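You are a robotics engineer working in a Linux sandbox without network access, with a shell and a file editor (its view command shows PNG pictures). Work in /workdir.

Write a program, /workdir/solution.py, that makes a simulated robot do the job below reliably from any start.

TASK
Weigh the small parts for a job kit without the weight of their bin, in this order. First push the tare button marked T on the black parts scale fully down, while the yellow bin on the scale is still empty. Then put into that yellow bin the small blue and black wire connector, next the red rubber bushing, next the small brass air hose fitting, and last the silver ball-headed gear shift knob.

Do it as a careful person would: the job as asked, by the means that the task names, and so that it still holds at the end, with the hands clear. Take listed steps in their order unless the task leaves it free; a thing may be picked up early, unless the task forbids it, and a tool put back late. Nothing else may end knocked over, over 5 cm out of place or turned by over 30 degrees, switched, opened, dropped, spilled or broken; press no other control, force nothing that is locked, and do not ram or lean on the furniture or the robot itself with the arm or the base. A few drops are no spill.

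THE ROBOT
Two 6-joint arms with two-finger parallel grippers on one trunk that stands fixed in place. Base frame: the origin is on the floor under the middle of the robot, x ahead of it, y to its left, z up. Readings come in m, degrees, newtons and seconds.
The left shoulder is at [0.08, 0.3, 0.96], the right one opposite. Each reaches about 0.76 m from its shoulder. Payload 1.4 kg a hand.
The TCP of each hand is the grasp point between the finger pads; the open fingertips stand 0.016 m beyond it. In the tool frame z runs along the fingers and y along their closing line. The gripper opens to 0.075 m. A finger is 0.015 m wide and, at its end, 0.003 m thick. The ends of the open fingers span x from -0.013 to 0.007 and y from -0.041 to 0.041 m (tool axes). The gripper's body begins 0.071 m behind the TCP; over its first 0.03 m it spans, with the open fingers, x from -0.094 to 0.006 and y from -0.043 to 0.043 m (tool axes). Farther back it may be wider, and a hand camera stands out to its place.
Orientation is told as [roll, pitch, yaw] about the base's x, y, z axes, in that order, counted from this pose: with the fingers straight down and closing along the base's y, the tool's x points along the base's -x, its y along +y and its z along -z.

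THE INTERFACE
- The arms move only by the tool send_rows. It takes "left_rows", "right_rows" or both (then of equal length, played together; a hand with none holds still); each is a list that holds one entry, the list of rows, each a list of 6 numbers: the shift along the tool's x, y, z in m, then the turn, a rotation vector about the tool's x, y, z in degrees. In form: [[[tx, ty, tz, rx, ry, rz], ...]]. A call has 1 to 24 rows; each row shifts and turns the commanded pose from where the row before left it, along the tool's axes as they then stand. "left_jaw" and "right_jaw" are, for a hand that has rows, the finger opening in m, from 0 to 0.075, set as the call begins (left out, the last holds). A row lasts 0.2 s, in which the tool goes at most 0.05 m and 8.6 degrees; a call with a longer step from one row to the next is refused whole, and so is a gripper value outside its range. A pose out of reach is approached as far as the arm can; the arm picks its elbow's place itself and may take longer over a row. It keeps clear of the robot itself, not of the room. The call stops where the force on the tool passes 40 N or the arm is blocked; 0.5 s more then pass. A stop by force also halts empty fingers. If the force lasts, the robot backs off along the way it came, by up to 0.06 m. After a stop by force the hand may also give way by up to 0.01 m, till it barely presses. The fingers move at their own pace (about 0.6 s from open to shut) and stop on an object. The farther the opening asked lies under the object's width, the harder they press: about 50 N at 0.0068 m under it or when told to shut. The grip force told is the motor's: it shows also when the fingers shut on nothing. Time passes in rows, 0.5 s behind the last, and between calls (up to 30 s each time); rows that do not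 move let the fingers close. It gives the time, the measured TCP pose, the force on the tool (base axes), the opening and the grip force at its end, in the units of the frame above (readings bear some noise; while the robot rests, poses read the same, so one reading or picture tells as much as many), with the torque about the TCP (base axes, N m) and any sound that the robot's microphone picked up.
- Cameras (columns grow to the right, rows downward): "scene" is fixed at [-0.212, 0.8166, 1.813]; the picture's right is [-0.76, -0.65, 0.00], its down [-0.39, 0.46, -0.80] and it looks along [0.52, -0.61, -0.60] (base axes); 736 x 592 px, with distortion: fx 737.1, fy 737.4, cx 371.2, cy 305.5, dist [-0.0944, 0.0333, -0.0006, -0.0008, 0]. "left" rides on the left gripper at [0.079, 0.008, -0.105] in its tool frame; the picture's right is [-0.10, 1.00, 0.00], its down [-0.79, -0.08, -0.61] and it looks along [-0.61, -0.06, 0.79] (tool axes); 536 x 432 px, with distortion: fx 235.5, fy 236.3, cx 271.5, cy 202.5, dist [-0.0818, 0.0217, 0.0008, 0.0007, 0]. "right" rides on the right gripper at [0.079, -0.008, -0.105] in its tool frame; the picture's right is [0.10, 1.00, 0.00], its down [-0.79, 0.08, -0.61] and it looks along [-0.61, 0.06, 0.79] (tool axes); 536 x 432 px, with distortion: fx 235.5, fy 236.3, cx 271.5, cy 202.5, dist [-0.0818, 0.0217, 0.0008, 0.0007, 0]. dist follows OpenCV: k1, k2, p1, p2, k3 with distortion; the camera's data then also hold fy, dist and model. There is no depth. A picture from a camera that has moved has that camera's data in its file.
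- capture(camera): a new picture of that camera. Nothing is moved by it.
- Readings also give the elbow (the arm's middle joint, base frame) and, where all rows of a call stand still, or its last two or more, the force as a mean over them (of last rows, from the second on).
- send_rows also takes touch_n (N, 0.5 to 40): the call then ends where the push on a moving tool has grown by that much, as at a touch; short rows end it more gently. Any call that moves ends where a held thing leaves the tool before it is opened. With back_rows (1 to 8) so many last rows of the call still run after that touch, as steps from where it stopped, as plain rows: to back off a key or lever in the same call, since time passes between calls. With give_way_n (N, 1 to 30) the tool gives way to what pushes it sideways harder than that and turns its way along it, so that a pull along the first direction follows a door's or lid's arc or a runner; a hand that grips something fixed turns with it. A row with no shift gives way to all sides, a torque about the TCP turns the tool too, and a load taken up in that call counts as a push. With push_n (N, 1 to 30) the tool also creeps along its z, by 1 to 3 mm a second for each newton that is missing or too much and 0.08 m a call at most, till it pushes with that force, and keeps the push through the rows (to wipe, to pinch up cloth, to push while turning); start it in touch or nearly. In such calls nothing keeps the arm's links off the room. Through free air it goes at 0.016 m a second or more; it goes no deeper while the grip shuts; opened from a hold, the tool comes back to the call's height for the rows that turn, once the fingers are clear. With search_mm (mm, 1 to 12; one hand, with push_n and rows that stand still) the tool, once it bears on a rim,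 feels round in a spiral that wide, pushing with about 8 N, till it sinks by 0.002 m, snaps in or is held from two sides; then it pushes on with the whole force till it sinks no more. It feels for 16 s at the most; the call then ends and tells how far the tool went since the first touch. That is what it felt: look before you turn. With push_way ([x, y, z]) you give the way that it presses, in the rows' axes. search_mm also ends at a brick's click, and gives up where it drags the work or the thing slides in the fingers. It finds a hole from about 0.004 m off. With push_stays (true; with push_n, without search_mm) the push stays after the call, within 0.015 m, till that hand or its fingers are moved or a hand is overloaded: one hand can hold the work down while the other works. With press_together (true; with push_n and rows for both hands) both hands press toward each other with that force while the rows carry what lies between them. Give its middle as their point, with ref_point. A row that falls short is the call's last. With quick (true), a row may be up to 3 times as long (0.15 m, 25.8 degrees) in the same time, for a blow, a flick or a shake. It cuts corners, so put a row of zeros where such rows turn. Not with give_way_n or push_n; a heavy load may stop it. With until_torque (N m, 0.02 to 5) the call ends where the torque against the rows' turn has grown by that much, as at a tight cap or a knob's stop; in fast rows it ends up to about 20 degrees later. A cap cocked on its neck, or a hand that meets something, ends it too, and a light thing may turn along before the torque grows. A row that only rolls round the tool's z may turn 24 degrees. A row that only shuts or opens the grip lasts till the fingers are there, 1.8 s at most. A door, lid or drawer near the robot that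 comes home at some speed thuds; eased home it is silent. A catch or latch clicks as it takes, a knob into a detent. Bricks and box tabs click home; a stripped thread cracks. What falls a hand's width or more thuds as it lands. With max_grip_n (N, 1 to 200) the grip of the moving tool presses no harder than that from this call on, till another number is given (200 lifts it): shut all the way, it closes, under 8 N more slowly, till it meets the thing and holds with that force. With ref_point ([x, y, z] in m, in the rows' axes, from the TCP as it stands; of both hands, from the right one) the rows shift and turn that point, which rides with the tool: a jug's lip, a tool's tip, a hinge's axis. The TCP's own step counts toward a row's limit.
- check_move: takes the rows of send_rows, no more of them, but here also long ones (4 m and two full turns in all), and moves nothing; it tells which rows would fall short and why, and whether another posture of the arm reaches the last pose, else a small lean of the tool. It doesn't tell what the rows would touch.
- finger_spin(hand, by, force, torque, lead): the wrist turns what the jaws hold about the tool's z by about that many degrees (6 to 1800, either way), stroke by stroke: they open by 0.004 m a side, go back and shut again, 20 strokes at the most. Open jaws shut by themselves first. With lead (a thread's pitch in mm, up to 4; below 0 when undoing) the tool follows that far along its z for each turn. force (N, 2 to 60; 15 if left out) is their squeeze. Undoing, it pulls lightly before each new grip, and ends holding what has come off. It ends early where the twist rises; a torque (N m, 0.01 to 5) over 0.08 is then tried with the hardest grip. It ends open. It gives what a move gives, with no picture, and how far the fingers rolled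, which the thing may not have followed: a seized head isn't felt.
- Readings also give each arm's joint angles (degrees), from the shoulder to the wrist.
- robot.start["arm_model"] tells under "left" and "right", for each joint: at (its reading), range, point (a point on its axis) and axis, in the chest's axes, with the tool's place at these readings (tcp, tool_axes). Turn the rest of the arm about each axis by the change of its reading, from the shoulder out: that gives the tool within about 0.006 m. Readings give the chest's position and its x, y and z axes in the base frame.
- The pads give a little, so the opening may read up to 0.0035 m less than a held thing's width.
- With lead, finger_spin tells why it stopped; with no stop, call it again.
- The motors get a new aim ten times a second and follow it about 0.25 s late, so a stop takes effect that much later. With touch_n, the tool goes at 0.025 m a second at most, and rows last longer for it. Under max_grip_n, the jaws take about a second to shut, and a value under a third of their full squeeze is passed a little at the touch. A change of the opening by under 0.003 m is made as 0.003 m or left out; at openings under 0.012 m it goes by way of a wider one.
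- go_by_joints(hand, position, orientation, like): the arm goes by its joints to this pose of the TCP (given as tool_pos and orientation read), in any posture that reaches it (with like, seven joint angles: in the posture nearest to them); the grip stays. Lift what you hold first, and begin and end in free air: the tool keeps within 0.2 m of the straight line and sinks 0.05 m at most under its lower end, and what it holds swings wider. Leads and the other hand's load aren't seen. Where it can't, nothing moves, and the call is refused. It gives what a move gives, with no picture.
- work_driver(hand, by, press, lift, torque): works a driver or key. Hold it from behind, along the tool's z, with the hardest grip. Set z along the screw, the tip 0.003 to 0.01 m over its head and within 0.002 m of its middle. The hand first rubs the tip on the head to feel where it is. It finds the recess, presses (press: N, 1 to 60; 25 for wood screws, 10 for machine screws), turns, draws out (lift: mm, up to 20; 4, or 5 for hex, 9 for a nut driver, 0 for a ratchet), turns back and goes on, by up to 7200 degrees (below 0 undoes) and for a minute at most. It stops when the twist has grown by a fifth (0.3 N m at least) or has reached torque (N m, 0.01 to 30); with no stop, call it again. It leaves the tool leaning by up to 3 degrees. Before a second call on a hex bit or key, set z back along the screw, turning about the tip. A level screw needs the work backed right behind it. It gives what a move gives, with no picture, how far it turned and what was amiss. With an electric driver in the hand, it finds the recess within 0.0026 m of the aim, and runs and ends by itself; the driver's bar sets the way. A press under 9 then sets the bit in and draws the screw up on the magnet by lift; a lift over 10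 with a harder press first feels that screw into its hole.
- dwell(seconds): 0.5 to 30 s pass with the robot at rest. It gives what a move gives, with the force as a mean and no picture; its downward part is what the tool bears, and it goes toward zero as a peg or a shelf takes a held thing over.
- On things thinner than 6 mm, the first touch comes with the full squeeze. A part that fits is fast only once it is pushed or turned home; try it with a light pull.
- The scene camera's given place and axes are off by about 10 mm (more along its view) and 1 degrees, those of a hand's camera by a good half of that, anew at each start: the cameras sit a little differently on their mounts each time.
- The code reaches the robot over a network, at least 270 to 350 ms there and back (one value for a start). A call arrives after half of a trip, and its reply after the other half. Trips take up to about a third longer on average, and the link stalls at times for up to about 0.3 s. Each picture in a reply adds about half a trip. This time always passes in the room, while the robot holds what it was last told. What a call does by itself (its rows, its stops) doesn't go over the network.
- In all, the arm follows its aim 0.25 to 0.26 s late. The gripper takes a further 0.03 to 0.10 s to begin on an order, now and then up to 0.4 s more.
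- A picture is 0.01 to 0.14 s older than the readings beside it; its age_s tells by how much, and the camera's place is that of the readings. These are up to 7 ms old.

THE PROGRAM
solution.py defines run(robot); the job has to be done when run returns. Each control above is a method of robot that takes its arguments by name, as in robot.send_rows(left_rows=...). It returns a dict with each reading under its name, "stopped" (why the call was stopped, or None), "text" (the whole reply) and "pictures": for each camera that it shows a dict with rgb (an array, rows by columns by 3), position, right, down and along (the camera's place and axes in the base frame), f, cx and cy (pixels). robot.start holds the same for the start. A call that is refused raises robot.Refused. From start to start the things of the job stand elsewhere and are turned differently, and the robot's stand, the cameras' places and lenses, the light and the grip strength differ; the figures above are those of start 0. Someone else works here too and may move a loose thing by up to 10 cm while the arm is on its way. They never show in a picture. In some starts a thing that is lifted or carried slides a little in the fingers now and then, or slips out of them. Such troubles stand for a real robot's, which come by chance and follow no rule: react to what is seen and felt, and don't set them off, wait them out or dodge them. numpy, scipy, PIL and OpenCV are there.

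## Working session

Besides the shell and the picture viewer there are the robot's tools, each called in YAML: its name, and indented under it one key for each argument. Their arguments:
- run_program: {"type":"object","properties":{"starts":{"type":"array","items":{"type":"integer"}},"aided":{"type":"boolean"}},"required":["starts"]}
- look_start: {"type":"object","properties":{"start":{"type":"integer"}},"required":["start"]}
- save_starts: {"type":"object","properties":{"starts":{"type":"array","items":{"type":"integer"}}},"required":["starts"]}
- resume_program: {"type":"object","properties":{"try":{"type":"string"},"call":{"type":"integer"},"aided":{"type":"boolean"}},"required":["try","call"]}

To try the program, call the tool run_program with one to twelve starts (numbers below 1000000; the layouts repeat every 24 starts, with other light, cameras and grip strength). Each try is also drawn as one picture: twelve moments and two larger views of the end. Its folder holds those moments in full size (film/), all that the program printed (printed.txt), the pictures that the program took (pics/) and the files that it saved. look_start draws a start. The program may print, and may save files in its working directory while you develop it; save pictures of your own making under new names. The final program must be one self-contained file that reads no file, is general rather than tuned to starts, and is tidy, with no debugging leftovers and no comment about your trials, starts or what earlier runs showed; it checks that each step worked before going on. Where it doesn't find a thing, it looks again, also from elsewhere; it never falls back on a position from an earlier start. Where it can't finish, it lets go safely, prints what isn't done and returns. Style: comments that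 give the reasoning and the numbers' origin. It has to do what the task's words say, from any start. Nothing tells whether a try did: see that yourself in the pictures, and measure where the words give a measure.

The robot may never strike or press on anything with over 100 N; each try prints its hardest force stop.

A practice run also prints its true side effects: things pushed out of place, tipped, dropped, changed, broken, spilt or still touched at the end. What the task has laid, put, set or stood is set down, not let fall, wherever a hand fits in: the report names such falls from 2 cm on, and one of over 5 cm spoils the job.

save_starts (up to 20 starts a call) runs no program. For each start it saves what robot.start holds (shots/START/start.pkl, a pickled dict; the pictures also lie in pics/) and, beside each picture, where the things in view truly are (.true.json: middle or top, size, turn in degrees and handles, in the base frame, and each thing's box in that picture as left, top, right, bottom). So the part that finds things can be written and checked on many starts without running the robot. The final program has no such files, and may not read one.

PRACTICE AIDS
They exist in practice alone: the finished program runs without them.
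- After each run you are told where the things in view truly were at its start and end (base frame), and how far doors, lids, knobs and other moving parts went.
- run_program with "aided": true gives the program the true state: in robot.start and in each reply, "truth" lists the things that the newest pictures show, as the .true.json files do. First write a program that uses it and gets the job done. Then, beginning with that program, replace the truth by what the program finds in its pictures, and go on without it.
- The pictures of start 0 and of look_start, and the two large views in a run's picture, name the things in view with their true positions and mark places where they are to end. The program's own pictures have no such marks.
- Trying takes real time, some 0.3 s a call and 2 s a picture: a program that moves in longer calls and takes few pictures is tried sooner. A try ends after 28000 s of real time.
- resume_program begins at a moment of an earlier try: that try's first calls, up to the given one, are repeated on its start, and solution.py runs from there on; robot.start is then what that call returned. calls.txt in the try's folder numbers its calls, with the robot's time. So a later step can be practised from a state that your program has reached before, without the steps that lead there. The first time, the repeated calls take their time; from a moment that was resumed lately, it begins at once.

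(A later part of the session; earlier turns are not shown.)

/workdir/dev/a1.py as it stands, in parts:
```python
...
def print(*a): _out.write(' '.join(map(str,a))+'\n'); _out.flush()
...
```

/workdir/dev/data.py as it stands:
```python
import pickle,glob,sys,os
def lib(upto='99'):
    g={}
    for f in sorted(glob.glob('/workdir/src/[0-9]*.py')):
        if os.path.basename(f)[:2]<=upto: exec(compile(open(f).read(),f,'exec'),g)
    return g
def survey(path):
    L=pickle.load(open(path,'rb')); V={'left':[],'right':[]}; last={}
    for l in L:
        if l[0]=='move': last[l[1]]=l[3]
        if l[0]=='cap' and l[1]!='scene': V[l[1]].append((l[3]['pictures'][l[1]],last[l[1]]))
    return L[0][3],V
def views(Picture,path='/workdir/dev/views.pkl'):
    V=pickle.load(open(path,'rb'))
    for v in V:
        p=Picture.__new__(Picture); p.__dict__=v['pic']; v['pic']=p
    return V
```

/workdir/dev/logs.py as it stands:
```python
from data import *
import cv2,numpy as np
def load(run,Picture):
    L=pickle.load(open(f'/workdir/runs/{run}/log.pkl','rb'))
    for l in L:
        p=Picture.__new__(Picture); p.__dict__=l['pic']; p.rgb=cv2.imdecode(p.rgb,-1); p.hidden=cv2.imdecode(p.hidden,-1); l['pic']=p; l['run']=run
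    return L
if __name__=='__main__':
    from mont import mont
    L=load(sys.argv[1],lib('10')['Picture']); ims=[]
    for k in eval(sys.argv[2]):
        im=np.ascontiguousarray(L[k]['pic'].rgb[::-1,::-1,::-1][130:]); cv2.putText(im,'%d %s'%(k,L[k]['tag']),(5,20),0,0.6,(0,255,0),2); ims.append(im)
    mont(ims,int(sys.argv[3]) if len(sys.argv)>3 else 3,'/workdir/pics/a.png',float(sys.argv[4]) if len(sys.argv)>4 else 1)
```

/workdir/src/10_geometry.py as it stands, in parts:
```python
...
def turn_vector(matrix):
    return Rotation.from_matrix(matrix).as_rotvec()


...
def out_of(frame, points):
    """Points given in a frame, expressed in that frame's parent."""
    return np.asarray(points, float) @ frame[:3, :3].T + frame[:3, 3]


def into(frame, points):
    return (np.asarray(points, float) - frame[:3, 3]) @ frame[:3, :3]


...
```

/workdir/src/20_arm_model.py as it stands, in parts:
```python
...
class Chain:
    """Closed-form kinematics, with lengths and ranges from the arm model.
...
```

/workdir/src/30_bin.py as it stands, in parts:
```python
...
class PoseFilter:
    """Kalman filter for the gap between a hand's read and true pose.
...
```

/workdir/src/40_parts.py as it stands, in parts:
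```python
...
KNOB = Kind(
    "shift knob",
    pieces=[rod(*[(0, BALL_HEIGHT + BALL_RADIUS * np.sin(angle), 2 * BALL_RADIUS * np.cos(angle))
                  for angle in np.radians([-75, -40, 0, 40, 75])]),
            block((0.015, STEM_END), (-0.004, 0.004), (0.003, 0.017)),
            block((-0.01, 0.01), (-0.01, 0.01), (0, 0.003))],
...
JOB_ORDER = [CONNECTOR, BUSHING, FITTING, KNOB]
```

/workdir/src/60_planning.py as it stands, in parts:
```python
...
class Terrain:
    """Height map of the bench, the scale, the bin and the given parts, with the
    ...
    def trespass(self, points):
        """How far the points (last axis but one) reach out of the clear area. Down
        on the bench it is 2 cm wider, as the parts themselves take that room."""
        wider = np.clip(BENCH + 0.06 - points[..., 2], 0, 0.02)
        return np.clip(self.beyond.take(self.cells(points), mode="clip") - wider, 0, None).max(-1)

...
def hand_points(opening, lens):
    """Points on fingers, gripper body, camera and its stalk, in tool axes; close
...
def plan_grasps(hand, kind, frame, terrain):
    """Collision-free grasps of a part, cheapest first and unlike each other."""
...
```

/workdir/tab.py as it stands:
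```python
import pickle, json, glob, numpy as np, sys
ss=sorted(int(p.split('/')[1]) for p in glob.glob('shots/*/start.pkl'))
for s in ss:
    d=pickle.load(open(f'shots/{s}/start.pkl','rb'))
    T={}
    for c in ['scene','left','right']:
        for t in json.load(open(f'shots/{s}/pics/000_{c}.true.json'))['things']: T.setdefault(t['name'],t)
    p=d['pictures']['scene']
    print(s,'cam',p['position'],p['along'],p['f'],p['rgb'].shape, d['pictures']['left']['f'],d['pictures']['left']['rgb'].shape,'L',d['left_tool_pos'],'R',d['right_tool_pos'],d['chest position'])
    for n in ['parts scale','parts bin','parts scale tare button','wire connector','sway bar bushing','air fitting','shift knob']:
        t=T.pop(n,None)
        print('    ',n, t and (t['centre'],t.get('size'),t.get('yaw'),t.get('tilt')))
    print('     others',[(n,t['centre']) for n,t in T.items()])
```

```bash
cd /workdir/dev; cat t7.py; echo ------; cat t8.py; echo ------; cat h3.py; echo -----; cat spy.py
```

```text
# replay the logged plans of old runs with the present planner
from data import *; globals().update(lib('70'))
import types,time
from logs import load
K={k.name:k for k in JOB_ORDER}
def desc(h,T):
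    z=T[:3,2]; hd=np.degrees(np.arctan2(z[1],z[0])); tl=np.degrees(np.arccos(-z[2])); rl=np.degrees(turn_vector(hand_axes(hd,tl,0).T@T[:3,:3])[2]); R=h.filter.to_read(T)
    return 'h%4d t%3d r%4d room%3d'%(hd,tl,rl,h.filter.chain.room(R[:3,:3],R[:3,3]))
st=pickle.load(open('../shots/0/start.pkl','rb'))
for run in sys.argv[2:]:
    PL=pickle.load(open(f'../runs/{run}/plans.pkl','rb')); seen=set()
    for q in PL:
        k=K[q['kind']]
        if k.name.split()[1][0] not in sys.argv[1] or k.name in seen: continue
        seen.add(k.name); B=q['bin']; f=PoseFilter(Chain(st,q['side']),B); f.state=q['state']; h=types.SimpleNamespace(filter=f,lens=q['mount'][:3,3]); F=q['frame']
        parts=[(K[n],fr) for n,fr in q.get('parts') or q['others']+[(k.name,F)]]; first=PL[0]
        clear=q.get('clear',np.array([out_of(fr,K[n].pivot) for n,fr in first.get('others',[])+[(first['kind'],first['frame']),(k.name,F)]]))
        T=Terrain(B,parts,clear); t0=time.time(); g=plan_transfer(h,k,F,T,[])
        if not g: print(run,k.name,'NONE'); continue
        r=ReleasePlanner(h,T.without(k),g.width).best(k,np.linalg.inv(g.tool)@F); P=out_of(g.tool,hand_points(g.opening,h.lens)); hi=P[P[:,2]>1.0]
        print(run[-2:],'%-4s'%k.name.split()[1][:4],(into(B,out_of(F,k.pivot))[:2]*1000).round(),'g%.1f w%d o%d'%(g.price-r.price,g.width*1000,g.opening*1000),desc(h,g.tool),'tres %d xmax %d'%(T.trespass(P)*1000,into(B,hi)[:,0].max()*1000),'| r%.1f fall %d'%(r.price,r.fall*1000),desc(h,r.tool),'%.0fs'%(time.time()-t0))
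------
from data import *; globals().update(lib('70'))
import types
K={k.name:k for k in JOB_ORDER}
def desc(h,T):
    z=T[:3,2]; hd=np.degrees(np.arctan2(z[1],z[0])); tl=np.degrees(np.arccos(-z[2])); rl=np.degrees(turn_vector(hand_axes(hd,tl,0).T@T[:3,:3])[2]); R=h.filter.to_read(T)
    return 'h%4d t%3d r%4d room%3d'%(hd,tl,rl,h.filter.chain.room(R[:3,:3],R[:3,3]))
st=pickle.load(open('../shots/0/start.pkl','rb'))
PL=pickle.load(open(f'../runs/{sys.argv[1]}/plans.pkl','rb')); q=[q for q in PL if q['kind']=='shift knob'][0]; k=KNOB
B=q['bin']; f=PoseFilter(Chain(st,q['side']),B); f.state=q['state']; h=types.SimpleNamespace(filter=f,lens=q['mount'][:3,3]); F=q['frame']
parts=[(K[n],fr) for n,fr in q.get('parts') or q['others']+[(k.name,F)]]; first=PL[0]
clear=q.get('clear',np.array([out_of(fr,K[n].pivot) for n,fr in first.get('others',[])+[(first['kind'],first['frame']),(k.name,F)]]))
T=Terrain(B,parts,clear); RP=ReleasePlanner(h,T.without(k),0.032)
for g in plan_grasps(h,k,F,T):
    r=RP.best(k,np.linalg.inv(g.tool)@F); P=out_of(g.tool,hand_points(g.opening,h.lens)); hi=P[P[:,2]>0.98]
    print('g%.1f o%d'%(g.price,g.opening*1000),desc(h,g.tool),(into(g.tool,out_of(F,k.pivot))*1000).round(),'tres %d xmax %d'%(T.trespass(P)*1000,into(B,hi)[:,0].max()*1000),r and 'r%.1f fall %d'%(r.price,r.fall*1000))
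------
from data import *; globals().update(lib('70'))
import types
K={k.name:k for k in JOB_ORDER}; st=pickle.load(open('../shots/0/start.pkl','rb'))
PL=pickle.load(open(f'../runs/012_start65/plans.pkl','rb')); q=[q for q in PL if q['kind']=='shift knob'][0]; k=KNOB
B=q['bin']; f=PoseFilter(Chain(st,q['side']),B); f.state=q['state']; lens=q['mount'][:3,3]; F=q['frame']
T=Terrain(B,[(K[n],fr) for n,fr in q['parts']],q['clear']); c=out_of(F,k.pivot); print(into(B,c))
fan=Attitudes(f,c,np.arange(-30,61,3),np.arange(40,72,1.5),np.arange(-60,61,4)); idx=np.arange(len(fan.true)); slant=np.degrees(np.arcsin(abs(fan.true[:,2,1])))
for air,seat,rmax in [(.006,(0,0,.01),.004),(.004,(0,0,.01),.004),(.006,(-.002,0,.006),.004),(.006,(0,0,.01),.006)]:
    tcp=c-fan.true@seat; ok=fan.room(idx,tcp)>4; i,tcp=idx[ok],tcp[ok]; P=fan.points(i,tcp,hand_points(.032+2*air,lens)); rise=np.clip(T.sunk(P,.002)+.0025,0,None); ok=rise<=rmax
    i,P,rise,tcp=i[ok],P[ok],rise[ok],tcp[ok]; Q=into(B,P); xm=np.where(Q[...,2]+.018+rise[:,None]>.085,Q[...,0],-1).max(1)
    print(air,seat,rmax)
    for j in np.argsort(xm)[:4]:
        z=fan.true[i[j]][:,2]; print('   xmax %.0f tip %.0f h%.0f t%.0f r%d rise %.1f slant %.0f room %.0f'%(xm[j]*1000,Q[j,:,0].max()*1000,np.degrees(np.arctan2(z[1],z[0])),np.degrees(np.arccos(-z[2])),fan.roll[i[j]],rise[j]*1000,slant[i[j]],fan.room(i[j],tcp[j])))
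-----

# ---- dev logging
import pickle,time,traceback
NAMES=dict(zip([k.name for k in JOB_ORDER],['wire connector','sway bar bushing','air fitting','shift knob']))
LOG=[]; TRUTH={}; _out=open('out.txt','w'); NOW={}
def log(*a): _out.write(' '.join(map(str,a))+'\n'); _out.flush()
def mm(v): return (np.asarray(v)*1000).round().astype(int).tolist()
class Spy:
    def __init__(s,r): s.r=r; s.start=r.start; s.Refused=r.Refused; TRUTH.update({t['name']:t for t in r.start.get('truth',[])})
    def send_rows(s,**k):
        o=s.r.send_rows(**k); NOW['t']=o['clock']
        if o['stopped'] or 'sound' in o['text'].lower(): log('   !! %.0f'%o['clock'],o['stopped'],[l for l in o['text'].split('\n') if 'sound' in l.lower()])
        return o
    def capture(s,**k):
        o=s.r.capture(**k); TRUTH.update({t['name']:t for t in o.get('truth',[])}); return o
def tpos(k,B):
    t=TRUTH.get(NAMES[k.name]); b=TRUTH.get('parts bin')
    if not t: return ''
    TB=flat_pose(*b['centre'][:2],PLATE,np.radians(b['yaw']-180))
    return 'truth %s yaw %d tilt %d'%(mm(into(TB,t['centre'])),t['yaw'],t['tilt'])
def desc(h,T):
    z=T[:3,2]; hd=np.degrees(np.arctan2(z[1],z[0])); tl=np.degrees(np.arccos(-z[2])); rl=np.degrees(turn_vector(hand_axes(hd,tl,0).T@T[:3,:3])[2])
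    R=h.filter.to_read(T); return '%s h%d t%d r%d room%d'%(h.side,hd,tl,rl,h.chain.room(R[:3,:3],R[:3,3]))
def pdesc(k,F,B): return '%s yaw %d tilt %d'%(mm(into(B,out_of(F,k.middle))),np.degrees(np.arctan2(F[1,0],F[0,0])),np.degrees(np.arccos(np.clip(F[2,2],-1,1))))
def keep(h,p,B):
    import sys
    f=sys._getframe(3); tag=f.f_code.co_name+' '+NOW.get('kind','')
    d=dict(p.__dict__); d['rgb']=cv2.imencode('.png',p.rgb)[1]; d['hidden']=cv2.imencode('.png',p.hidden)[1]; p.index=len(LOG)
    LOG.append(dict(tag=tag,side=h.side,pic=d,truth=dict(TRUTH),bin=B,mount=h.mount,opening=h.opening,cargo=h.cargo,state=h.filter.state.copy(),read=h.read)); log('   look',len(LOG)-1,h.side,tag,'' if p.shows_bin else 'nobin')
def wrap(owner,name):
    def deco(f):
        old=getattr(owner,name) if owner else globals()[name]
        def new(*a,**k): return f(old,*a,**k)
        setattr(owner,name,new) if owner else globals().__setitem__(name,new)
    return deco
@wrap(Hand,'look')
def _(old,h):
    p=old(h); keep(h,p,h.filter.bin_frame); return p
@wrap(Hand,'lower')
def _(old,h,G,z):
    try: old(h,G,z)
    finally:
        e=twist_between(h.read,h.raised(h.filter.to_read(G),z)); l=twist_between(h.read,h.command)
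        if z==0 or l[2]<-0.014: log('   lower',round(z,3),'err',mm(e[:3]),np.degrees(e[3:]).round().astype(int).tolist(),'lag',mm(l[:3]))
@wrap(Hand,'follow')
def _(old,h,path,*a,**k):
    if h.filter is not None:
        B=h.filter.bin_frame; sh=hand_points(max(h.opening,k.get('jaw') or 0),h.lens); P=np.concatenate([into(B,out_of(h.filter.true(T),sh)) for T in path])+[0,0,PLATE]
        def box(lo,hi): return np.linalg.norm(np.clip(np.maximum(lo-P,P-hi),0,None),axis=1).min()
        d=dict(rest=min(box([.09,.1,1.028],[.16,.18,1.038]),box([.09,.37,1.028],[.16,.45,1.038])),bottle=np.hypot(np.clip(np.hypot(P[:,0]+.021,P[:,1]-.473)-.037,0,None),np.clip(P[:,2]-1.155,0,None)).min(),compr=box([-.04,-.41,.9],[.18,-.30,1.037]))
        for n,v in d.items():
            if v<.015: log('   NEAR',n,mm(v))
    old(h,path,*a,**k)
@wrap(None,'fit_mount')
def _(old,*a):
    r=old(*a); log('mount %.2f'%r[1]); return r
@wrap(None,'locate_bin')
def _(old,shots):
    r=old(shots); NOW['shots']=shots; log('bin',r is not None and (mm(r[:2,3]),round(np.degrees(turn_vector(r[:3,:3])[2]),1)),TRUTH.get('parts bin',{}).get('centre')); return r
@wrap(Job,'credit')
def _(old,j,k,s):
    if 'shots' in NOW:
        for h,p,r in NOW.pop('shots'): keep(h,p,j.bin_frame)
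    c=old(j,k,s)
    if c>-0.17: log('     %s match %.2f credit %.2f'%(k.name[-7:],s.match,c),pdesc(k,s.frame,j.bin_frame))
    return c
@wrap(Job,'seek')
def _(old,j,k,*a,**kw):
    r=old(j,k,*a,**kw); log('  seek',k.name,r and pdesc(k,j.places[k],j.bin_frame),r and 'pic %d'%j.pictures[k].index,tpos(k,j.bin_frame)); return r
@wrap(Job,'locate')
def _(old,j,k):
    NOW['kind']=k.name.split()[1]; log('LOCATE',k.name,'clock',NOW.get('t')); old(j,k); log('  located',pdesc(k,j.places[k],j.bin_frame),tpos(k,j.bin_frame))
@wrap(None,'plan_transfer')
def _(old,h,k,*a):
    t=time.process_time(); g=old(h,k,*a); log('  plan',g and 'price %.1f w%d open%d %s'%(g.price,g.width*1000,g.opening*1000,desc(h,g.tool)),'cpu %.0f'%(time.process_time()-t))
    NOW.setdefault('plans',[]).append(dict(side=h.side,kind=k.name,frame=a[0],parts=[(o.name,f) for o,f in a[1].parts],clear=a[1].clear_spots,state=h.filter.state.copy(),mount=h.mount,bin=h.filter.bin_frame)); return g
@wrap(None,'aim_at')
def _(old,k,p,F,B):
    r=old(k,p,F,B); log('   aim %.2f'%r.match,mm(r.frame[:3,3]-F[:3,3])); return r
@wrap(None,'read_scale')
def _(old,p,B):
    r=old(p,B); log('   panel',r and (mm(into(B,r.button)),mm(r.text_width),bool(r.legible))); return r
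@wrap(Job,'press')
def _(old,j,h,b,d):
    old(j,h,b,d); log('  pressed',h.side,mm(out_of(h.true,FINGERTIP)-b),h.reply[h.side+'_ft_force'])
@wrap(Job,'grip')
def _(old,j,h,k,g):
    try: r=old(j,h,k,g)
    except Interrupted as e: log('  GRIP FAILED',e); raise
    log('  gripped',h.opening,h.reply[h.side+'_finger_force']); NOW['held']=k,r; return r
@wrap(Job,'set_down')
def _(old,j,h,T,w):
    k,held=NOW['held']; log('  set down',desc(h,T),pdesc(k,T@held,j.bin_frame),'fall',mm(out_of(T@held,k.middle)[2]-BIN_FLOOR-k.low_middle))
    try: old(j,h,T,w)
    except Interrupted as e: log('  CARRY FAILED',e,'at',pdesc(k,h.true@held,j.bin_frame)); raise
@wrap(None,'text_change')
def _(old,a,b):
    r=old(a,b); log('   change %.2f'%r); return r
_run=run
def run(robot):
    try: _run(Spy(robot))
    except Exception: log(traceback.format_exc()); raise
    finally:
        log('END',NOW.get('t'),'bin',TRUTH.get('parts bin',{}).get('centre'),TRUTH.get('parts bin',{}).get('yaw')); pickle.dump(LOG,open('log.pkl','wb')); pickle.dump(NOW.get('plans'),open('plans.pkl','wb'))
```

```bash
cd /workdir; cat src/30_bin.py
```

```text
# ------------------------------------------------- the bin, used as a landmark

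# The bin's frame lies in the middle of its underside, with +y toward the front,
# which is half as high as the other walls; the side walls slope down to it.
BIN_HALF_WIDTH, BIN_HALF_LENGTH, BIN_HEIGHT = 0.0525, 0.09, 0.075
BIN_WALL, BIN_FRONT_HEIGHT, BIN_SLOPE_START = 0.003, 0.0375, 0.054
BIN_CORNERS = np.array([
    [x, y, z] for x in (-BIN_HALF_WIDTH, BIN_HALF_WIDTH) for y, z in [
        (-BIN_HALF_LENGTH, 0), (BIN_HALF_LENGTH, 0), (BIN_HALF_LENGTH, BIN_FRONT_HEIGHT),
        (BIN_SLOPE_START, BIN_HEIGHT), (-BIN_HALF_LENGTH, BIN_HEIGHT)]])
# Heights of the bench and of the scale's plate. Each hand measures its own
# height against the bin, so an error of a centimetre or two here cancels.
BENCH = 0.93
PLATE = BENCH + 0.018
# The scale's plate in the bin's frame, and the floor of the bin.
SCALE_X, SCALE_Y = (-0.128, 0.092), (-0.085, 0.085)
BIN_FLOOR = PLATE + BIN_WALL


def rim_height(y):
    return np.interp(y, [BIN_SLOPE_START, BIN_HALF_LENGTH], [BIN_HEIGHT, BIN_FRONT_HEIGHT])


def behind_bin(bin_frame, eyes, points, short=0.0):
    """Whether a wall of the bin stands between the eyes and the points; a wall
    within short of a point does not count."""
    eyes, points = into(bin_frame, eyes), into(bin_frame, points)
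    points = points + short * unit(eyes - points)
    blocked = False
    half = [BIN_HALF_WIDTH, BIN_HALF_LENGTH]
    for axis, sign in product((0, 1), (-1, 1)):
        share = (sign * half[axis] - eyes[..., axis]) / ((points - eyes)[..., axis] + 1e-9)
        meet = eyes + share[..., None] * (points - eyes)
        blocked = blocked | ((share > 0) & (share < 1) & (abs(meet[..., 1 - axis]) < half[1 - axis])
                             & (meet[..., 2] < rim_height(meet[..., 1])))
    return blocked


def yellowness(rgb):
    """High on the bin; low on the mat, and on wood and paper, which hold blue."""
    red, green, blue = np.moveaxis(rgb.astype(np.float32), -1, 0)
    return np.minimum(red, 1.2 * green) - blue


def yellow_mask(rgb):
    hue, saturation, value = cv2.split(cv2.cvtColor(rgb, cv2.COLOR_RGB2HSV))
    return (hue >= 18) & (hue <= 33) & (saturation > 160) & (value > 70)


def guess_bin(picture):
    """Rough poses of the bin, one for each broad yellow patch that fits its outline."""
    # The holes are the label on the front; opening by 11 pixels takes the cord out.
    mask = ndimage.binary_fill_holes(yellow_mask(picture.rgb)) & (picture.hidden == 0)
    mask = cv2.morphologyEx(mask.astype(np.uint8), cv2.MORPH_OPEN, np.ones((11, 11), np.uint8))
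    _, _, stats, middles = cv2.connectedComponentsWithStats(mask)
    guesses = []
    for middle in middles[1:][stats[1:, cv2.CC_STAT_AREA] > 1000]:
        # A finger may cut the bin in two, so all the yellow nearby counts.
        patch = mask & cv2.circle(np.zeros_like(mask), middle.astype(int).tolist(), 100, 1, -1)

        def overlap(place, patch=patch):
            corners = picture.project(out_of(flat_pose(*place), BIN_CORNERS))
            painted = cv2.fillConvexPoly(np.zeros_like(mask), cv2.convexHull(
                (corners * 16).astype(np.int32)), 1, shift=4) & (picture.hidden == 0)
            return np.count_nonzero(painted & patch) / np.count_nonzero(painted | patch)

        # The height is left free, since the hand's own tilt is not yet known.
        x, y, _ = picture.on_level(middle, PLATE + BIN_HEIGHT / 2)[0]
        value, place = max((climb(overlap, np.array([x, y, PLATE, yaw]), [0.015] * 3 + [0.2])
                            for yaw in np.radians(np.arange(0, 360, 30))), key=lambda fit: fit[0])
        if value > 0.7 and abs(place[2] - PLATE) < 0.06:
            guesses.append(flat_pose(*place[:2], PLATE, place[3]))
    return guesses


def bin_outline(picture, bin_frame):
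    """Points along the bin's outline, their pixels and outward normals."""
    corners = out_of(bin_frame, BIN_CORNERS)
    local = into(picture.frame, corners)
    # The hull is taken as seen toward the bin, which holds even if a corner
    # lies beside the lens.
    toward = unit(local.mean(0))
    sideways = unit(np.cross([0, 1, 0], toward))
    flat = local @ np.c_[sideways, np.cross(toward, sideways)] / np.maximum(
        local @ toward, 1e-3)[:, None]
    order = ConvexHull(flat).vertices
    points, ways = [], []
    for first, last in zip(corners[order], corners[np.roll(order, -1)]):
        count = int(np.linalg.norm(last - first) / 0.004)
        points += list(np.linspace(first, last, count + 1)[1:-1])
        ways += [unit(last - first)] * (count - 1)
    points = np.array(points)
    pixels = picture.project(points)
    along = picture.project(points + 1e-4 * np.array(ways)) - pixels
    return points, pixels, unit(along[:, ::-1] * [1, -1])


class PoseFilter:
    """Kalman filter for the gap between a hand's read and true pose.

    "True" means relative to the bin as first located, which is all the job needs.
    The gap is modelled by its causes, so that what is learnt in one posture
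    carries over to the next; every picture that shows the bin corrects it.
    """

    # Spreads before the first picture, in the order of the state.
    SPREAD = np.r_[
        np.radians([0.15, 0.15, 0.15, 0.25, 0.25, 0.3]),  # play in each joint
        np.radians([0.8, 0.8, 0.8, 1.5, 1.5, 1.5]),  # zero of each joint
        np.radians([1.5, 1.5, 3.0]),  # sag of the lifting joints per metre of lever
        [0.003] * 3, np.radians([2.0] * 3),  # seat of the hand on the wrist
        [0.015, 0.015, 0.006], np.radians([0.3, 0.3, 2.0]),  # pose of the bin
        0.5]  # pixels by which blur widens a bright outline
    PLAY, BIN_SLIDE = slice(0, 6), [21, 22, 26]

    def __init__(self, chain, bin_frame):
        self.chain, self.bin_frame = chain, bin_frame
        self.state = np.zeros(len(self.SPREAD))
        self.covariance = np.diag(self.SPREAD ** 2)

    def effects(self, read):
        """The twist of the tool that each entry of the state causes, for one
        read pose or a stack of them."""
        rotation, tcp = read[..., :3, :3], read[..., None, :3, 3]
        _, points, axes = self.chain.solve(rotation, tcp[..., 0, :])
        levers = np.linalg.norm((points[..., 4:5, :] - points)[..., :2], axis=-1, keepdims=True)
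        tool_axes, base_axes = rotation.swapaxes(-1, -2), np.eye(3) + 0 * rotation

        def about(ways, centre):
            return np.concatenate([np.cross(ways, tcp - centre), ways], -1)

        def along(ways):
            return np.concatenate([ways, 0 * ways], -1)

        joints = about(axes, points)
        return np.concatenate(
            [joints, joints, (joints * levers)[..., 1:4, :],
             along(tool_axes), about(tool_axes, tcp),
             along(base_axes), about(base_axes, self.bin_frame[:3, 3]),
             0 * joints[..., :1, :]], -2).swapaxes(-1, -2)

    def true(self, read):
        return nudged(read, self.effects(read) @ self.state)

    def to_read(self, true):
        """The reading at which the hand truly has this pose."""
        read = true
        for _ in range(3):
            read = nudged(true, -self.effects(read) @ self.state)
        return read

    def doubt_bin(self):
        """Allow for the bin having been nudged on the scale."""
        self.covariance[self.BIN_SLIDE, self.BIN_SLIDE] += np.array([0.002, 0.002, 0.015]) ** 2

    def correct(self, picture, read, mount):
        """Fit the bin's outline and give the picture its true camera pose.
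        Tells how many points of the outline agree."""
        # The play is taken up anew by every move.
        self.state[self.PLAY] = self.covariance[self.PLAY] = self.covariance[:, self.PLAY] = 0
        self.covariance[self.PLAY, self.PLAY] = np.diag(self.SPREAD[self.PLAY] ** 2)
        # Only seven mixtures of the state show: the twist and the widening.
        shown = np.r_[self.effects(read), np.eye(len(self.state))[-1:]]
        expected, doubt = shown @ self.state, shown @ self.covariance @ shown.T
        fit = self.fit_outline(picture, lambda twist: nudged(read, twist) @ mount,
                               expected, doubt)
        agreeing = 0
        if fit is not None:
            found, left_doubt, agreeing = fit
            gain = self.covariance @ shown.T @ np.linalg.inv(doubt)
            self.state += gain @ (found - expected)
            self.covariance += gain @ (left_doubt - doubt) @ gain.T
        picture.frame, picture.shows_bin = self.true(read) @ mount, fit is not None
        return agreeing

    def fit_outline(self, picture, camera_at, expected, doubt):
        yellow = yellowness(picture.rgb)
        mask = cv2.GaussianBlur(yellow_mask(picture.rgb).astype(np.float32), (0, 0), 1.0)
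        found, weight = expected.copy(), np.linalg.inv(doubt)
        # The clean mask guides the wide search; the plain colour has the finer edge.
        for image, least, reach in ([(mask, 0.3, reach) for reach in (40, 25, 15, 8, 5)]
                                    + [(yellow, 15, 3), (yellow, 15, 2)]):
            picture.frame = camera_at(found[:6])
            points, pixels, normals = bin_outline(picture, self.bin_frame)
            # The label on the front has edges of its own, just inside the bin's.
            on_front = into(self.bin_frame, points)[:, 1] > BIN_SLOPE_START
            offset, fall = find_edges(image, pixels, normals, reach, on_front)
            seen = pixels + offset[:, None] * normals
            in_view = picture.shows(pixels, 4)
            sure = (in_view & (fall > least) & picture.shows(seen + 2 * normals)
                    & (sample(mask, seen - 3 * normals) > 0.5))
            if sure.sum() < 15:
                return None
            points, normals, seen = points[sure], normals[sure], seen[sure]

            def misses(trial, points=points, normals=normals, seen=seen):
                pixels = picture.pixels(into(camera_at(trial[:6]), points))
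                return ((pixels - seen) * normals).sum(1) + trial[6]

            for _ in range(3):
                miss, slope = slopes(misses, found)
                # Neighbours along an edge err alike, so each counts as good to
                # half the reach only; far outliers count hardly at all.
                trust = 1 / (1 + (3 * miss / reach) ** 2) / (reach / 2) ** 2
                information = weight + slope.T @ (trust[:, None] * slope)
                found -= np.linalg.solve(
                    information, slope.T @ (trust * miss) + weight @ (found - expected))
        agreeing = (np.abs(misses(found)) < 1).sum()
        if agreeing < max(15, 0.55 * in_view.sum()):
            return None
        return found, np.linalg.inv(information), agreeing


def locate_bin(shots):
    """The bin's frame that agrees best with all (hand, picture, read) shots, or None."""
    best, most = None, 0
    for guess in [guess for _, picture, _ in shots for guess in guess_bin(picture)]:
        # Each round moves the bin to where the hands' filters would have it.
        for _ in range(6):
            slide, agreeing = np.zeros(6), 0
            for hand, picture, read in shots:
                trial = PoseFilter(hand.chain, guess)
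                agreeing += trial.correct(picture, read, hand.mount)
                slide[[0, 1, 5]] += trial.state[trial.BIN_SLIDE] / len(shots)
            guess = nudged(guess, -slide)
        if agreeing > most:
            best, most = guess, agreeing
    return best
```

```bash
cd /workdir; cat src/50_vision.py
```

```text
# ------------------------------------------------------------- finding things

def support(bin_frame, points):
    """Height of what lies under the points: bin floor, scale plate or bench."""
    x, y, _ = np.moveaxis(into(bin_frame, points), -1, 0)
    return np.select([(abs(x) < BIN_HALF_WIDTH) & (abs(y) < BIN_HALF_LENGTH),
                      (x > SCALE_X[0]) & (x < SCALE_X[1]) & (abs(y) < SCALE_Y[1])],
                     [BIN_FLOOR, PLATE], BENCH)


def in_bin(bin_frame, points):
    return support(bin_frame, points) == BIN_FLOOR


def at_hand(bin_frame, points):
    """Whether points lie on the stretch of bench that the hands can work on. The
    scale stands 1 cm from the bench's edge."""
    x, y, _ = np.moveaxis(into(bin_frame, points), -1, 0)
    return (x > SCALE_X[0] - 0.025) & (x < 0.2) & (abs(y) < 0.5)


def resting(kind, rest, x, y, yaw, level):
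    """The frame of a part that lies in one of its ways, its pivot over x, y."""
    rotation = turn([0, 0, yaw]) @ turn(np.radians(rest))
    pivot = rotation @ kind.pivot
    return pose(rotation, [x - pivot[0], y - pivot[1], level - (kind.body @ rotation[2]).min()])


def likeness(kind, rgb, inside):
    """How much each pixel's colour is the part's, from 0 to 1.

    Measured hues (degrees) and saturations: bushing -2 to 5 and over 0.7; fitting
    30 to 40 and over 0.73; wood about 40 and 0.53; bin about 46 and 0.9. The
    connector has 220 to 230 and over 0.6, but inside the bin, where the light is
    yellow, it is only just bluer than red.
    """
    rgb = rgb.astype(np.float32)
    hue, saturation, value = cv2.split(cv2.cvtColor(rgb, cv2.COLOR_RGB2HSV))
    saturation = saturation * value / (value + 8)  # dark pixels are mostly noise

    def within(low, high, fade):
        off = abs((hue - (low + high) / 2 + 180) % 360 - 180) - (high - low) / 2
        return np.clip(1 - off / fade, 0, 1)

    if kind is CONNECTOR and inside:
        return np.clip(0.4 + 2.5 * (rgb[..., 2] - rgb[..., 0]) / (value + 8), 0, 1)
    if kind is CONNECTOR:
        return within(218, 245, 12) * np.clip(saturation / 0.65, 0, 1)
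    if kind is BUSHING:
        return within(-4, 8, 14) * np.clip(saturation / 0.4 - 0.8, 0, 1)
    return (within(26, 33, 12) if inside else within(27, 40, 12)) * np.clip(saturation / 0.8, 0, 1)


class Patch:
    """The surroundings of a spot in a picture, straightened, at 1 mm a pixel."""

    def __init__(self, picture, spot, bin_frame, half):
        self.eye, self.half = picture.frame[:3, 3], half
        self.distance = np.linalg.norm(spot - self.eye)
        toward = unit(spot - self.eye)
        right = unit(np.cross(toward, UP))
        self.axes = np.c_[right, np.cross(toward, right), toward]
        steps = np.arange(-half, half + 1) * 0.001
        plane = spot + steps[None, :, None] * right + steps[:, None, None] * self.axes[:, 1]
        source = picture.project(plane)
        self.rgb = cv2.remap(picture.rgb, source.astype(np.float32), None, cv2.INTER_LINEAR,
                             borderMode=cv2.BORDER_REPLICATE)
        self.shown = (picture.shows(source)
                      & ~behind_bin(bin_frame, self.eye, plane, 0.02)).astype(np.float32)

    def pixels(self, points):
        local = (points - self.eye) @ self.axes
        return local[..., :2] / local[..., 2:] * self.distance * 1000 + self.half


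class ColourPatch(Patch):
    """Judges a pose by how well the part's outline covers its colour."""

    def __init__(self, kind, picture, spot, bin_frame):
        super().__init__(picture, spot, bin_frame, 45)
        self.kind = kind
        like = likeness(kind, self.rgb, in_bin(bin_frame, spot))
        # Wood and bin are somewhat like brass, so the surroundings set the zero.
        ground = cv2.medianBlur((like * 255).astype(np.uint8), 75 if kind is BUSHING else 51) / 255
        like = np.clip(2 * (like - ground) / (1.05 - ground) - 0.4, 0, 1).astype(np.float32)
        # Closing bridges the highlights on brass and the bushing's bore.
        gap = cv2.getStructuringElement(cv2.MORPH_ELLIPSE, (kind.gap, kind.gap))
        like = cv2.morphologyEx(like, cv2.MORPH_OPEN, np.ones((3, 3), np.uint8))
        self.evidence = cv2.morphologyEx(like, cv2.MORPH_CLOSE, gap) * self.shown

    def paint(self, frame):
        """Where the part shows its colour; nearer pieces cover farther ones."""
        image = np.zeros(self.shown.shape, np.uint8)
        pieces = [out_of(frame, piece) for piece in self.kind.pieces]
        for k in np.argsort([-np.linalg.norm(piece.mean(0) - self.eye) for piece in pieces]):
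            hull = cv2.convexHull((self.pixels(pieces[k]) * 16).astype(np.int32))
            cv2.fillConvexPoly(image, hull, int(k < self.kind.coloured), shift=4)
        return image.astype(np.float32)

    def pull(self, frame):
        """The level shift, of up to 25 mm, that lays the part on the most colour."""
        cover = cv2.matchTemplate(np.pad(self.evidence, 25), self.paint(frame), cv2.TM_CCORR)
        ray = self.axes @ np.r_[(np.array(cv2.minMaxLoc(cover)[3]) - 25) / 1000, self.distance]
        straight = self.axes[:, 2] * self.distance
        return (ray * straight[2] / ray[2] - straight)[:2]

    def match(self, frame):
        painted = self.paint(frame)
        common = np.vdot(painted, self.evidence)
        # A third of what is out of sight counts as amiss, so glimpses rank low.
        expected = (2 * np.vdot(painted, self.shown) + painted.sum()) / 3
        around = cv2.dilate(painted, np.ones((2 * self.kind.halo + 1,) * 2, np.uint8))
        return common / (np.vdot(around, self.evidence) + expected - common + 1)


CIRCLE = np.c_[np.cos(np.arange(24) * np.pi / 12), np.sin(np.arange(24) * np.pi / 12)]


class Shading:
    """Cues for the knob, which mirrors its surroundings and has no fixed colour.
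    They hardly depend on brightness or contrast."""

    def __init__(self, rgb, shown):
        rgb = rgb.astype(np.float32)
        image = cv2.GaussianBlur(np.log(rgb + 20), (0, 0), 0.9)
        dx, dy = (cv2.Sobel(image, -1, *order, scale=1 / 8) for order in ((1, 0), (0, 1)))
        slope = np.sqrt((dx * dx + dy * dy).mean(2)) + 1e-6
        # The slope's direction as a doubled angle, so that its sign drops out.
        scale = shown / (slope * (slope + 0.03))
        self.cosine, self.sine = (dx * dx - dy * dy).mean(2) * scale, (2 * dx * dy).mean(2) * scale
        self.light = image.mean(2)
        self.grey = np.clip(2.2 - 4 * np.ptp(rgb, axis=2) / (rgb.max(2) + 8), 0, 1) * shown
        self.red, self.shown = likeness(BUSHING, rgb, False), shown.astype(np.float32)

    def edge(self, pixels, normals):
        """Near 1 on an edge with that normal, near -1 on one across it."""
        x, y = np.moveaxis(unit(normals), -1, 0)
        return sample(self.cosine, pixels) * (x * x - y * y) + sample(self.sine, pixels) * 2 * x * y

    def ball(self, centre, rim, inside):
        """How much a circle, with rim as offsets from its centre, looks like the
        ball: brightest in the middle, shaded in rings, and grey unless it mirrors
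        the inside of the bin. Red rings are the bushing or printed digits."""
        def ring(image, share):
            return sample(image, centre + share * rim)

        rings = sum(self.edge(centre + share * rim, rim) for share in (1, 0.8, 0.55))
        dome = np.tanh((ring(self.light, 0.35) - ring(self.light, 0.85)) / 0.15)
        colour = np.where(inside, ring(self.shown, 0.4).mean(-1), ring(self.grey, 0.4).mean(-1))
        return (rings + dome).mean(-1) / 3 * colour * (1 - ring(self.red, 0.7).mean(-1)) ** 2


class KnobPatch(Patch):
    """Judges a pose of the knob by its ball and by the edges of its stem."""

    def __init__(self, _, picture, spot, bin_frame):
        super().__init__(picture, spot, bin_frame, 70)
        self.shading, self.inside = Shading(self.rgb, self.shown), in_bin(bin_frame, spot)

    def pull(self, _):
        return np.zeros(2)

    def match(self, frame):
        centre, radius = self.pixels(out_of(frame, KNOB.pivot)), BALL_RADIUS * 1000
        corners = cv2.convexHull(self.pixels(out_of(frame, KNOB.pieces[1])).astype(np.float32))[:, 0]
        sides = np.roll(corners, -1, 0) - corners
        points = corners + np.linspace(0.05, 0.95, 8)[:, None, None] * sides
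        weight = np.linalg.norm(sides, axis=1) * (np.linalg.norm(points - centre, axis=2) > radius + 2)
        stem = self.shading.edge(points, sides[:, ::-1] * [1, -1])
        # The added weight keeps a stem that would lie hidden from scoring by luck.
        return (0.8 * self.shading.ball(centre, radius * CIRCLE, self.inside)
                + 0.4 * (stem * weight).sum() / (weight.sum() + 200))


def patch_of(kind, picture, spot, bin_frame):
    return (KnobPatch if kind is KNOB else ColourPatch)(kind, picture, spot, bin_frame)


Sighting = namedtuple("Sighting", "match frame")


def fit_part(kind, pictures, spot, bin_frame):
    """The resting pose near a spot that agrees best with all the pictures."""
    patches = [patch_of(kind, picture, spot, bin_frame) for picture in pictures]
    level = support(bin_frame, spot)
    fits = []
    for rest in kind.rests:
        def match(place, rest=rest):
            frame = resting(kind, rest, *place, level)
            return np.mean([patch.match(frame) for patch in patches])

        starts = [np.r_[spot[:2] + patches[-1].pull(resting(kind, rest, *spot[:2], yaw, level)), yaw]
                  for yaw in np.radians(np.arange(0, 360, 10))]
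        for start in sorted(starts, key=match)[-3:]:
            value, place = climb(match, start, np.array([0.003, 0.003, 0.15]))
            # The first way of lying is the usual one, and wins a close race.
            fits.append(Sighting(value - 0.03 * (rest != kind.rests[0]),
                                 resting(kind, rest, *place, level)))
    return max(fits, key=lambda fit: fit.match)


def aim_at(kind, picture, frame, bin_frame):
    """The pose shifted, square to the line of sight, onto the part as pictured."""
    patch = patch_of(kind, picture, out_of(frame, kind.pivot), bin_frame)

    def merit(shift):
        # The pose is already good to a few mm, so a shift has to earn its way.
        return patch.match(shifted(frame, patch.axes[:, :2] @ shift)) - shift @ shift / 0.02 ** 2

    start = max(grid(*[np.arange(-0.012, 0.0121, 0.002)] * 2), key=merit)
    frame = shifted(frame, patch.axes[:, :2] @ climb(merit, start, np.array([0.001, 0.001]))[1])
    return Sighting(patch.match(frame), frame)


def coloured_spots(kind, picture, bin_frame):
    """Places of blobs that have the part's colour and about its size."""
    spots = []
    for inside in (False, True):
        mask = (likeness(kind, picture.rgb, inside) > (0.8 if kind is FITTING else 0.6))
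        mask = cv2.morphologyEx((mask & (picture.hidden == 0)).astype(np.uint8), cv2.MORPH_CLOSE,
                                np.ones((3, 3), np.uint8))
        _, _, stats, middles = cv2.connectedComponentsWithStats(mask)
        for count, pixel in zip(stats[1:, cv2.CC_STAT_AREA], middles[1:]):
            for level in (BIN_FLOOR, PLATE, BENCH):
                spot = picture.on_level(pixel, level + 0.012)[0]
                if support(bin_frame, spot) >= level:
                    break
            area = count * (into(picture.frame, spot)[2] / picture.focal[0]) ** 2
            if (count > 12 and 0.4e-4 < area < 25e-4 and at_hand(bin_frame, spot)
                    and in_bin(bin_frame, spot) == inside
                    and not behind_bin(bin_frame, picture.frame[:3, 3], spot)):
                spots.append(spot)
    return spots


def ball_spots(picture, bin_frame):
    """The few places where a grey ball of the knob's size is likeliest to lie."""
    xs, ys = np.arange(-0.15, 0.2, 0.003), np.arange(-0.5, 0.5, 0.003)
    spots = out_of(bin_frame, grid(xs, ys, [0]))
    spots[:, 2] = support(bin_frame, spots) + BALL_HEIGHT
    eye, score = picture.frame[:3, 3], np.zeros(len(spots))
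    near = (picture.shows(picture.project(spots), 8) & ~behind_bin(bin_frame, eye, spots)
            & (np.linalg.norm(spots - eye, axis=1) < 0.55))
    toward = unit(spots[near] - eye)
    right = unit(np.cross(toward, UP))
    rim = BALL_RADIUS * CIRCLE @ np.stack([right, np.cross(toward, right)], 1)
    centres = picture.project(spots[near, None])
    score[near] = Shading(picture.rgb, picture.hidden == 0).ball(
        centres, picture.project(spots[near, None] + rim) - centres, in_bin(bin_frame, spots[near]))
    peaks = score == ndimage.maximum_filter(score.reshape(len(xs), -1), 11).ravel()
    return [spots[k] for k in np.argsort(-score * peaks)[:3] if score[k] > 0.33]


def find_part(kind, picture, bin_frame):
    """All sightings of a part in one picture, the best first."""
    spots = (ball_spots(picture, bin_frame) if kind is KNOB
             else coloured_spots(kind, picture, bin_frame))
    return sorted((fit_part(kind, [picture], spot, bin_frame) for spot in spots),
                  key=lambda sighting: -sighting.match)


Panel = namedtuple("Panel", "button text text_width legible")


def read_scale(picture, bin_frame):
    """The top of the T button and the width of the display's text, or None."""
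    # The strip of the plate before the bin, seen from above at 0.5 mm a pixel and
    # at the height of the button's top, 3 mm over the plate.
    xs, ys = np.arange(-0.065, -0.145, -0.0005), np.arange(0.07, -0.11, -0.0005)
    points = out_of(bin_frame, grid(xs, ys, [0.003])).reshape(len(xs), len(ys), 3)
    pixels = picture.project(points)
    shown = picture.shows(pixels)
    pale = sample(picture.rgb.min(2).astype(np.float32), pixels) * shown

    def seek(image, template):
        _, likeness, _, (column, row) = cv2.minMaxLoc(
            cv2.matchTemplate(image, template, cv2.TM_CCOEFF_NORMED))
        return likeness, row + len(template) // 2, column + template.shape[1] // 2

    # The display is a pale window of 24 by 61 mm on the black plate.
    window_seen, row, column = seek(pale[:, :260], np.pad(np.ones((48, 122), np.float32), 8))
    window = np.s_[row - 20:row + 21, column - 57:column + 58]
    text = pale[window]
    darkest = text[4:-4, 2:-2].min(0)
    ink = np.flatnonzero(darkest < (np.percentile(darkest, 95) + darkest.min()) / 2)
    # To its right stands a white T, 10 mm high and 9 mm wide.
    letter = np.zeros((37, 37), np.float32)
    letter[9:13, 10:27] = letter[9:28, 17:20] = 1
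    letter_seen, row, offset = seek(pale[:, column + 70:], cv2.GaussianBlur(letter, (0, 0), 2))
    if window_seen < 0.55 or letter_seen < 0.6 or len(ink) == 0 or not shown[window].all():
        return None
    # On fewer pixels than this the digits run together.
    legible = ConvexHull(pixels[window].reshape(-1, 2)).volume > 550
    return Panel(points[row, column + 70 + offset], text, np.ptp(ink) * 0.0005, legible)


def text_change(first, second):
    """How much two pictures of the display differ, over the worst digit."""
    first, second = (cv2.GaussianBlur(panel.text, (0, 0), 1.0) for panel in (first, second))
    second = second[4:-4, 14:-14]
    column, row = cv2.minMaxLoc(cv2.matchTemplate(first, second, cv2.TM_CCOEFF_NORMED))[3]
    first = first[row:row + second.shape[0], column:column + second.shape[1]]
    first, second = ((text - text.mean()) / text.std() for text in (first, second))
    return ndimage.uniform_filter1d(((first - second) ** 2).mean(0), 19).max()
```

```bash
cd /workdir/dev; ls ../runs; time python t8.py 012_start65; python h3.py
```

```text
002_start1
003_start6
004_start6
005_start0
005_start11
005_start14
005_start18
005_start2
005_start4
005_start8
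005_start9
006_start6
007_start0
007_start3
008_start1
008_start10
008_start12
008_start13
008_start15
008_start2
008_start5
008_start7
009_start7
010_start0
010_start4
010_start7
011_start26
011_start30
011_start32
011_start33
011_start35
011_start38
011_start40
011_start41
012_start25
012_start27
012_start29
012_start31
012_start34
012_start36
012_start64
012_start65
013_start65
g2.6 o44 h -21 t 54 r   6 room 44 [-2. -0.  6.] tres 2 xmax 81 r3.7 fall 19
g2.9 o44 h -17 t 50 r   6 room 36 [-0.  0. 10.] tres 2 xmax 80 r3.2 fall 12
g4.3 o44 h -29 t 58 r  14 room 50 [ 2. -1. 11.] tres 2 xmax 82 r3.6 fall 19
[0.07037069 0.12321114 0.        ]
0.006 (0, 0, 0.01) 0.004
   xmax 70 tip 84 h-15 t56 r0 rise 3.1 slant 0 room 47
   xmax 70 tip 84 h-15 t56 r4 rise 1.8 slant 3 room 47
   xmax 71 tip 86 h-18 t58 r8 rise 3.0 slant 6 room 50
   xmax 72 tip 84 h-15 t55 r0 rise 2.8 slant 0 room 44
0.004 (0, 0, 0.01) 0.004
   xmax 68 tip 84 h-15 t58 r8 rise 2.9 slant 6 room 50
   xmax 69 tip 83 h-15 t56 r0 rise 3.0 slant 0 room 47
   xmax 70 tip 84 h-15 t56 r4 rise 1.9 slant 3 room 47
   xmax 70 tip 85 h-18 t58 r8 rise 3.0 slant 6 room 50
0.006 (-0.002, 0, 0.006) 0.004
   xmax 75 tip 88 h-18 t56 r8 rise 3.5 slant 6 room 47
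   xmax 76 tip 87 h-18 t55 r0 rise 2.3 slant 1 room 44
   xmax 76 tip 88 h-18 t55 r4 rise 1.4 slant 3 room 44
   xmax 76 tip 90 h-21 t56 r12 rise 3.3 slant 9 room 47
0.006 (0, 0, 0.01) 0.006
   xmax 67 tip 83 h-15 t58 r-4 rise 5.9 slant 4 room 50
   xmax 68 tip 84 h-15 t58 r0 rise 5.2 slant 0 room 50
   xmax 69 tip 84 h-15 t58 r4 rise 4.2 slant 3 room 50
   xmax 69 tip 83 h-15 t56 r-4 rise 4.6 slant 4 room 47
real	0m4.812s
user	0m4.704s
sys	0m0.303s
```

```bash
cd /workdir/dev; cat > h4.py <<'E'
from data import *; globals().update(lib('70'))
import types
K={k.name:k for k in JOB_ORDER}; st=pickle.load(open('../shots/0/start.pkl','rb'))
PL=pickle.load(open(f'../runs/012_start65/plans.pkl','rb')); q=[q for q in PL if q['kind']=='shift knob'][0]; k=KNOB
B=q['bin']; f=PoseFilter(Chain(st,q['side']),B); f.state=q['state']; lens=q['mount'][:3,3]; F=q['frame']
print((into(B,q['clear'])*1000).round()); print(np.degrees(turn_vector(B[:3,:3])))
h=types.SimpleNamespace(filter=f,lens=lens)
T=Terrain(B,[(K[n],fr) for n,fr in q['parts']],q['clear'])
for g in plan_grasps(h,k,F,T):
    P=out_of(g.tool,hand_points(g.opening,h.lens)); Q=into(B,P); 
    for j in np.argsort(-Q[:,0])[:10]: print((Q[j]*1000).round(), 'z', round(P[j,2],3), 'tres %.1f'%(T.trespass(P[j:j+1])*1000), (hand_points(g.opening,h.lens)[j]*1000).round())
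    print()
E
python h4.py; python ../tab.py 2>/dev/null | head -40
```

```text
[[  75.  120.    0.]
 [ -64. -171.   -2.]
 [  24. -204.   -5.]
 [-114.  259.    1.]
 [ -64. -170.   -2.]
 [  12.  -47.   19.]
 [  25. -205.   -5.]
 [  16.   -3.   16.]
 [-113.  258.    1.]
 [  -3.   57.   11.]
 [  70.  124.    0.]]
[ 0.          0.         -0.58972573]
[ 90. 141.  -1.] z 0.947 tres 0.0 [-5. 24. 16.]
[ 89. 142.   3.] z 0.951 tres 0.0 [-8. 25. 13.]
[ 89. 139.  -1.] z 0.947 tres 0.0 [-5. 22. 16.]
[ 88. 143.   7.] z 0.955 tres 0.0 [-10.  26.  10.]
[ 88. 139.   3.] z 0.951 tres 0.0 [-8. 22. 13.]
[ 87. 142.  -4.] z 0.944 tres 0.0 [-0. 24. 16.]
[ 87. 139.   7.] z 0.955 tres 0.0 [-10.  22.  10.]
[ 86. 141.  -4.] z 0.944 tres 0.0 [-0. 22. 16.]
[ 86. 144.  17.] z 0.965 tres 0.0 [-17.  27.   2.]
[ 86. 144.  -2.] z 0.946 tres 0.0 [-1. 25. 13.]

[ 86. 143.   2.] z 0.95 tres 0.0 [-5. 24. 16.]
[ 86. 143.   6.] z 0.954 tres 0.0 [-8. 25. 13.]
[ 86. 141.   2.] z 0.95 tres 0.0 [-5. 22. 16.]
[ 85. 144.  10.] z 0.958 tres 0.0 [-10.  26.  10.]
[ 85. 141.   6.] z 0.954 tres 0.0 [-8. 22. 13.]
[ 84. 141.  10.] z 0.958 tres 0.0 [-10.  22.  10.]
[ 84. 144.  -1.] z 0.947 tres 0.0 [-0. 24. 16.]
[ 84. 145.  21.] z 0.969 tres 0.0 [-17.  27.   2.]
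[ 83. 142.  -1.] z 0.947 tres 0.0 [-0. 22. 16.]
[ 82. 146.  31.] z 0.979 tres 0.0 [-24.  28.  -6.]

[ 90. 137.   9.] z 0.957 tres 0.0 [-5. 24. 16.]
[ 89. 138.  13.] z 0.961 tres 0.0 [-8. 25. 13.]
[ 89. 136.   8.] z 0.956 tres 0.0 [-5. 22. 16.]
[ 89. 139.   5.] z 0.953 tres 0.0 [-0. 24. 16.]
[ 88. 139.  16.] z 0.964 tres 0.0 [-10.  26.  10.]
[ 88. 138.   5.] z 0.953 tres 0.0 [-0. 22. 16.]
[ 88. 136.  12.] z 0.96 tres 0.0 [-8. 22. 13.]
[ 88. 141.   1.] z 0.949 tres 0.0 [ 4. 24. 16.]
[ 87. 141.   7.] z 0.955 tres 0.0 [-1. 25. 13.]
[ 86. 140.   1.] z 0.949 tres 0.0 [ 4. 22. 16.]
```

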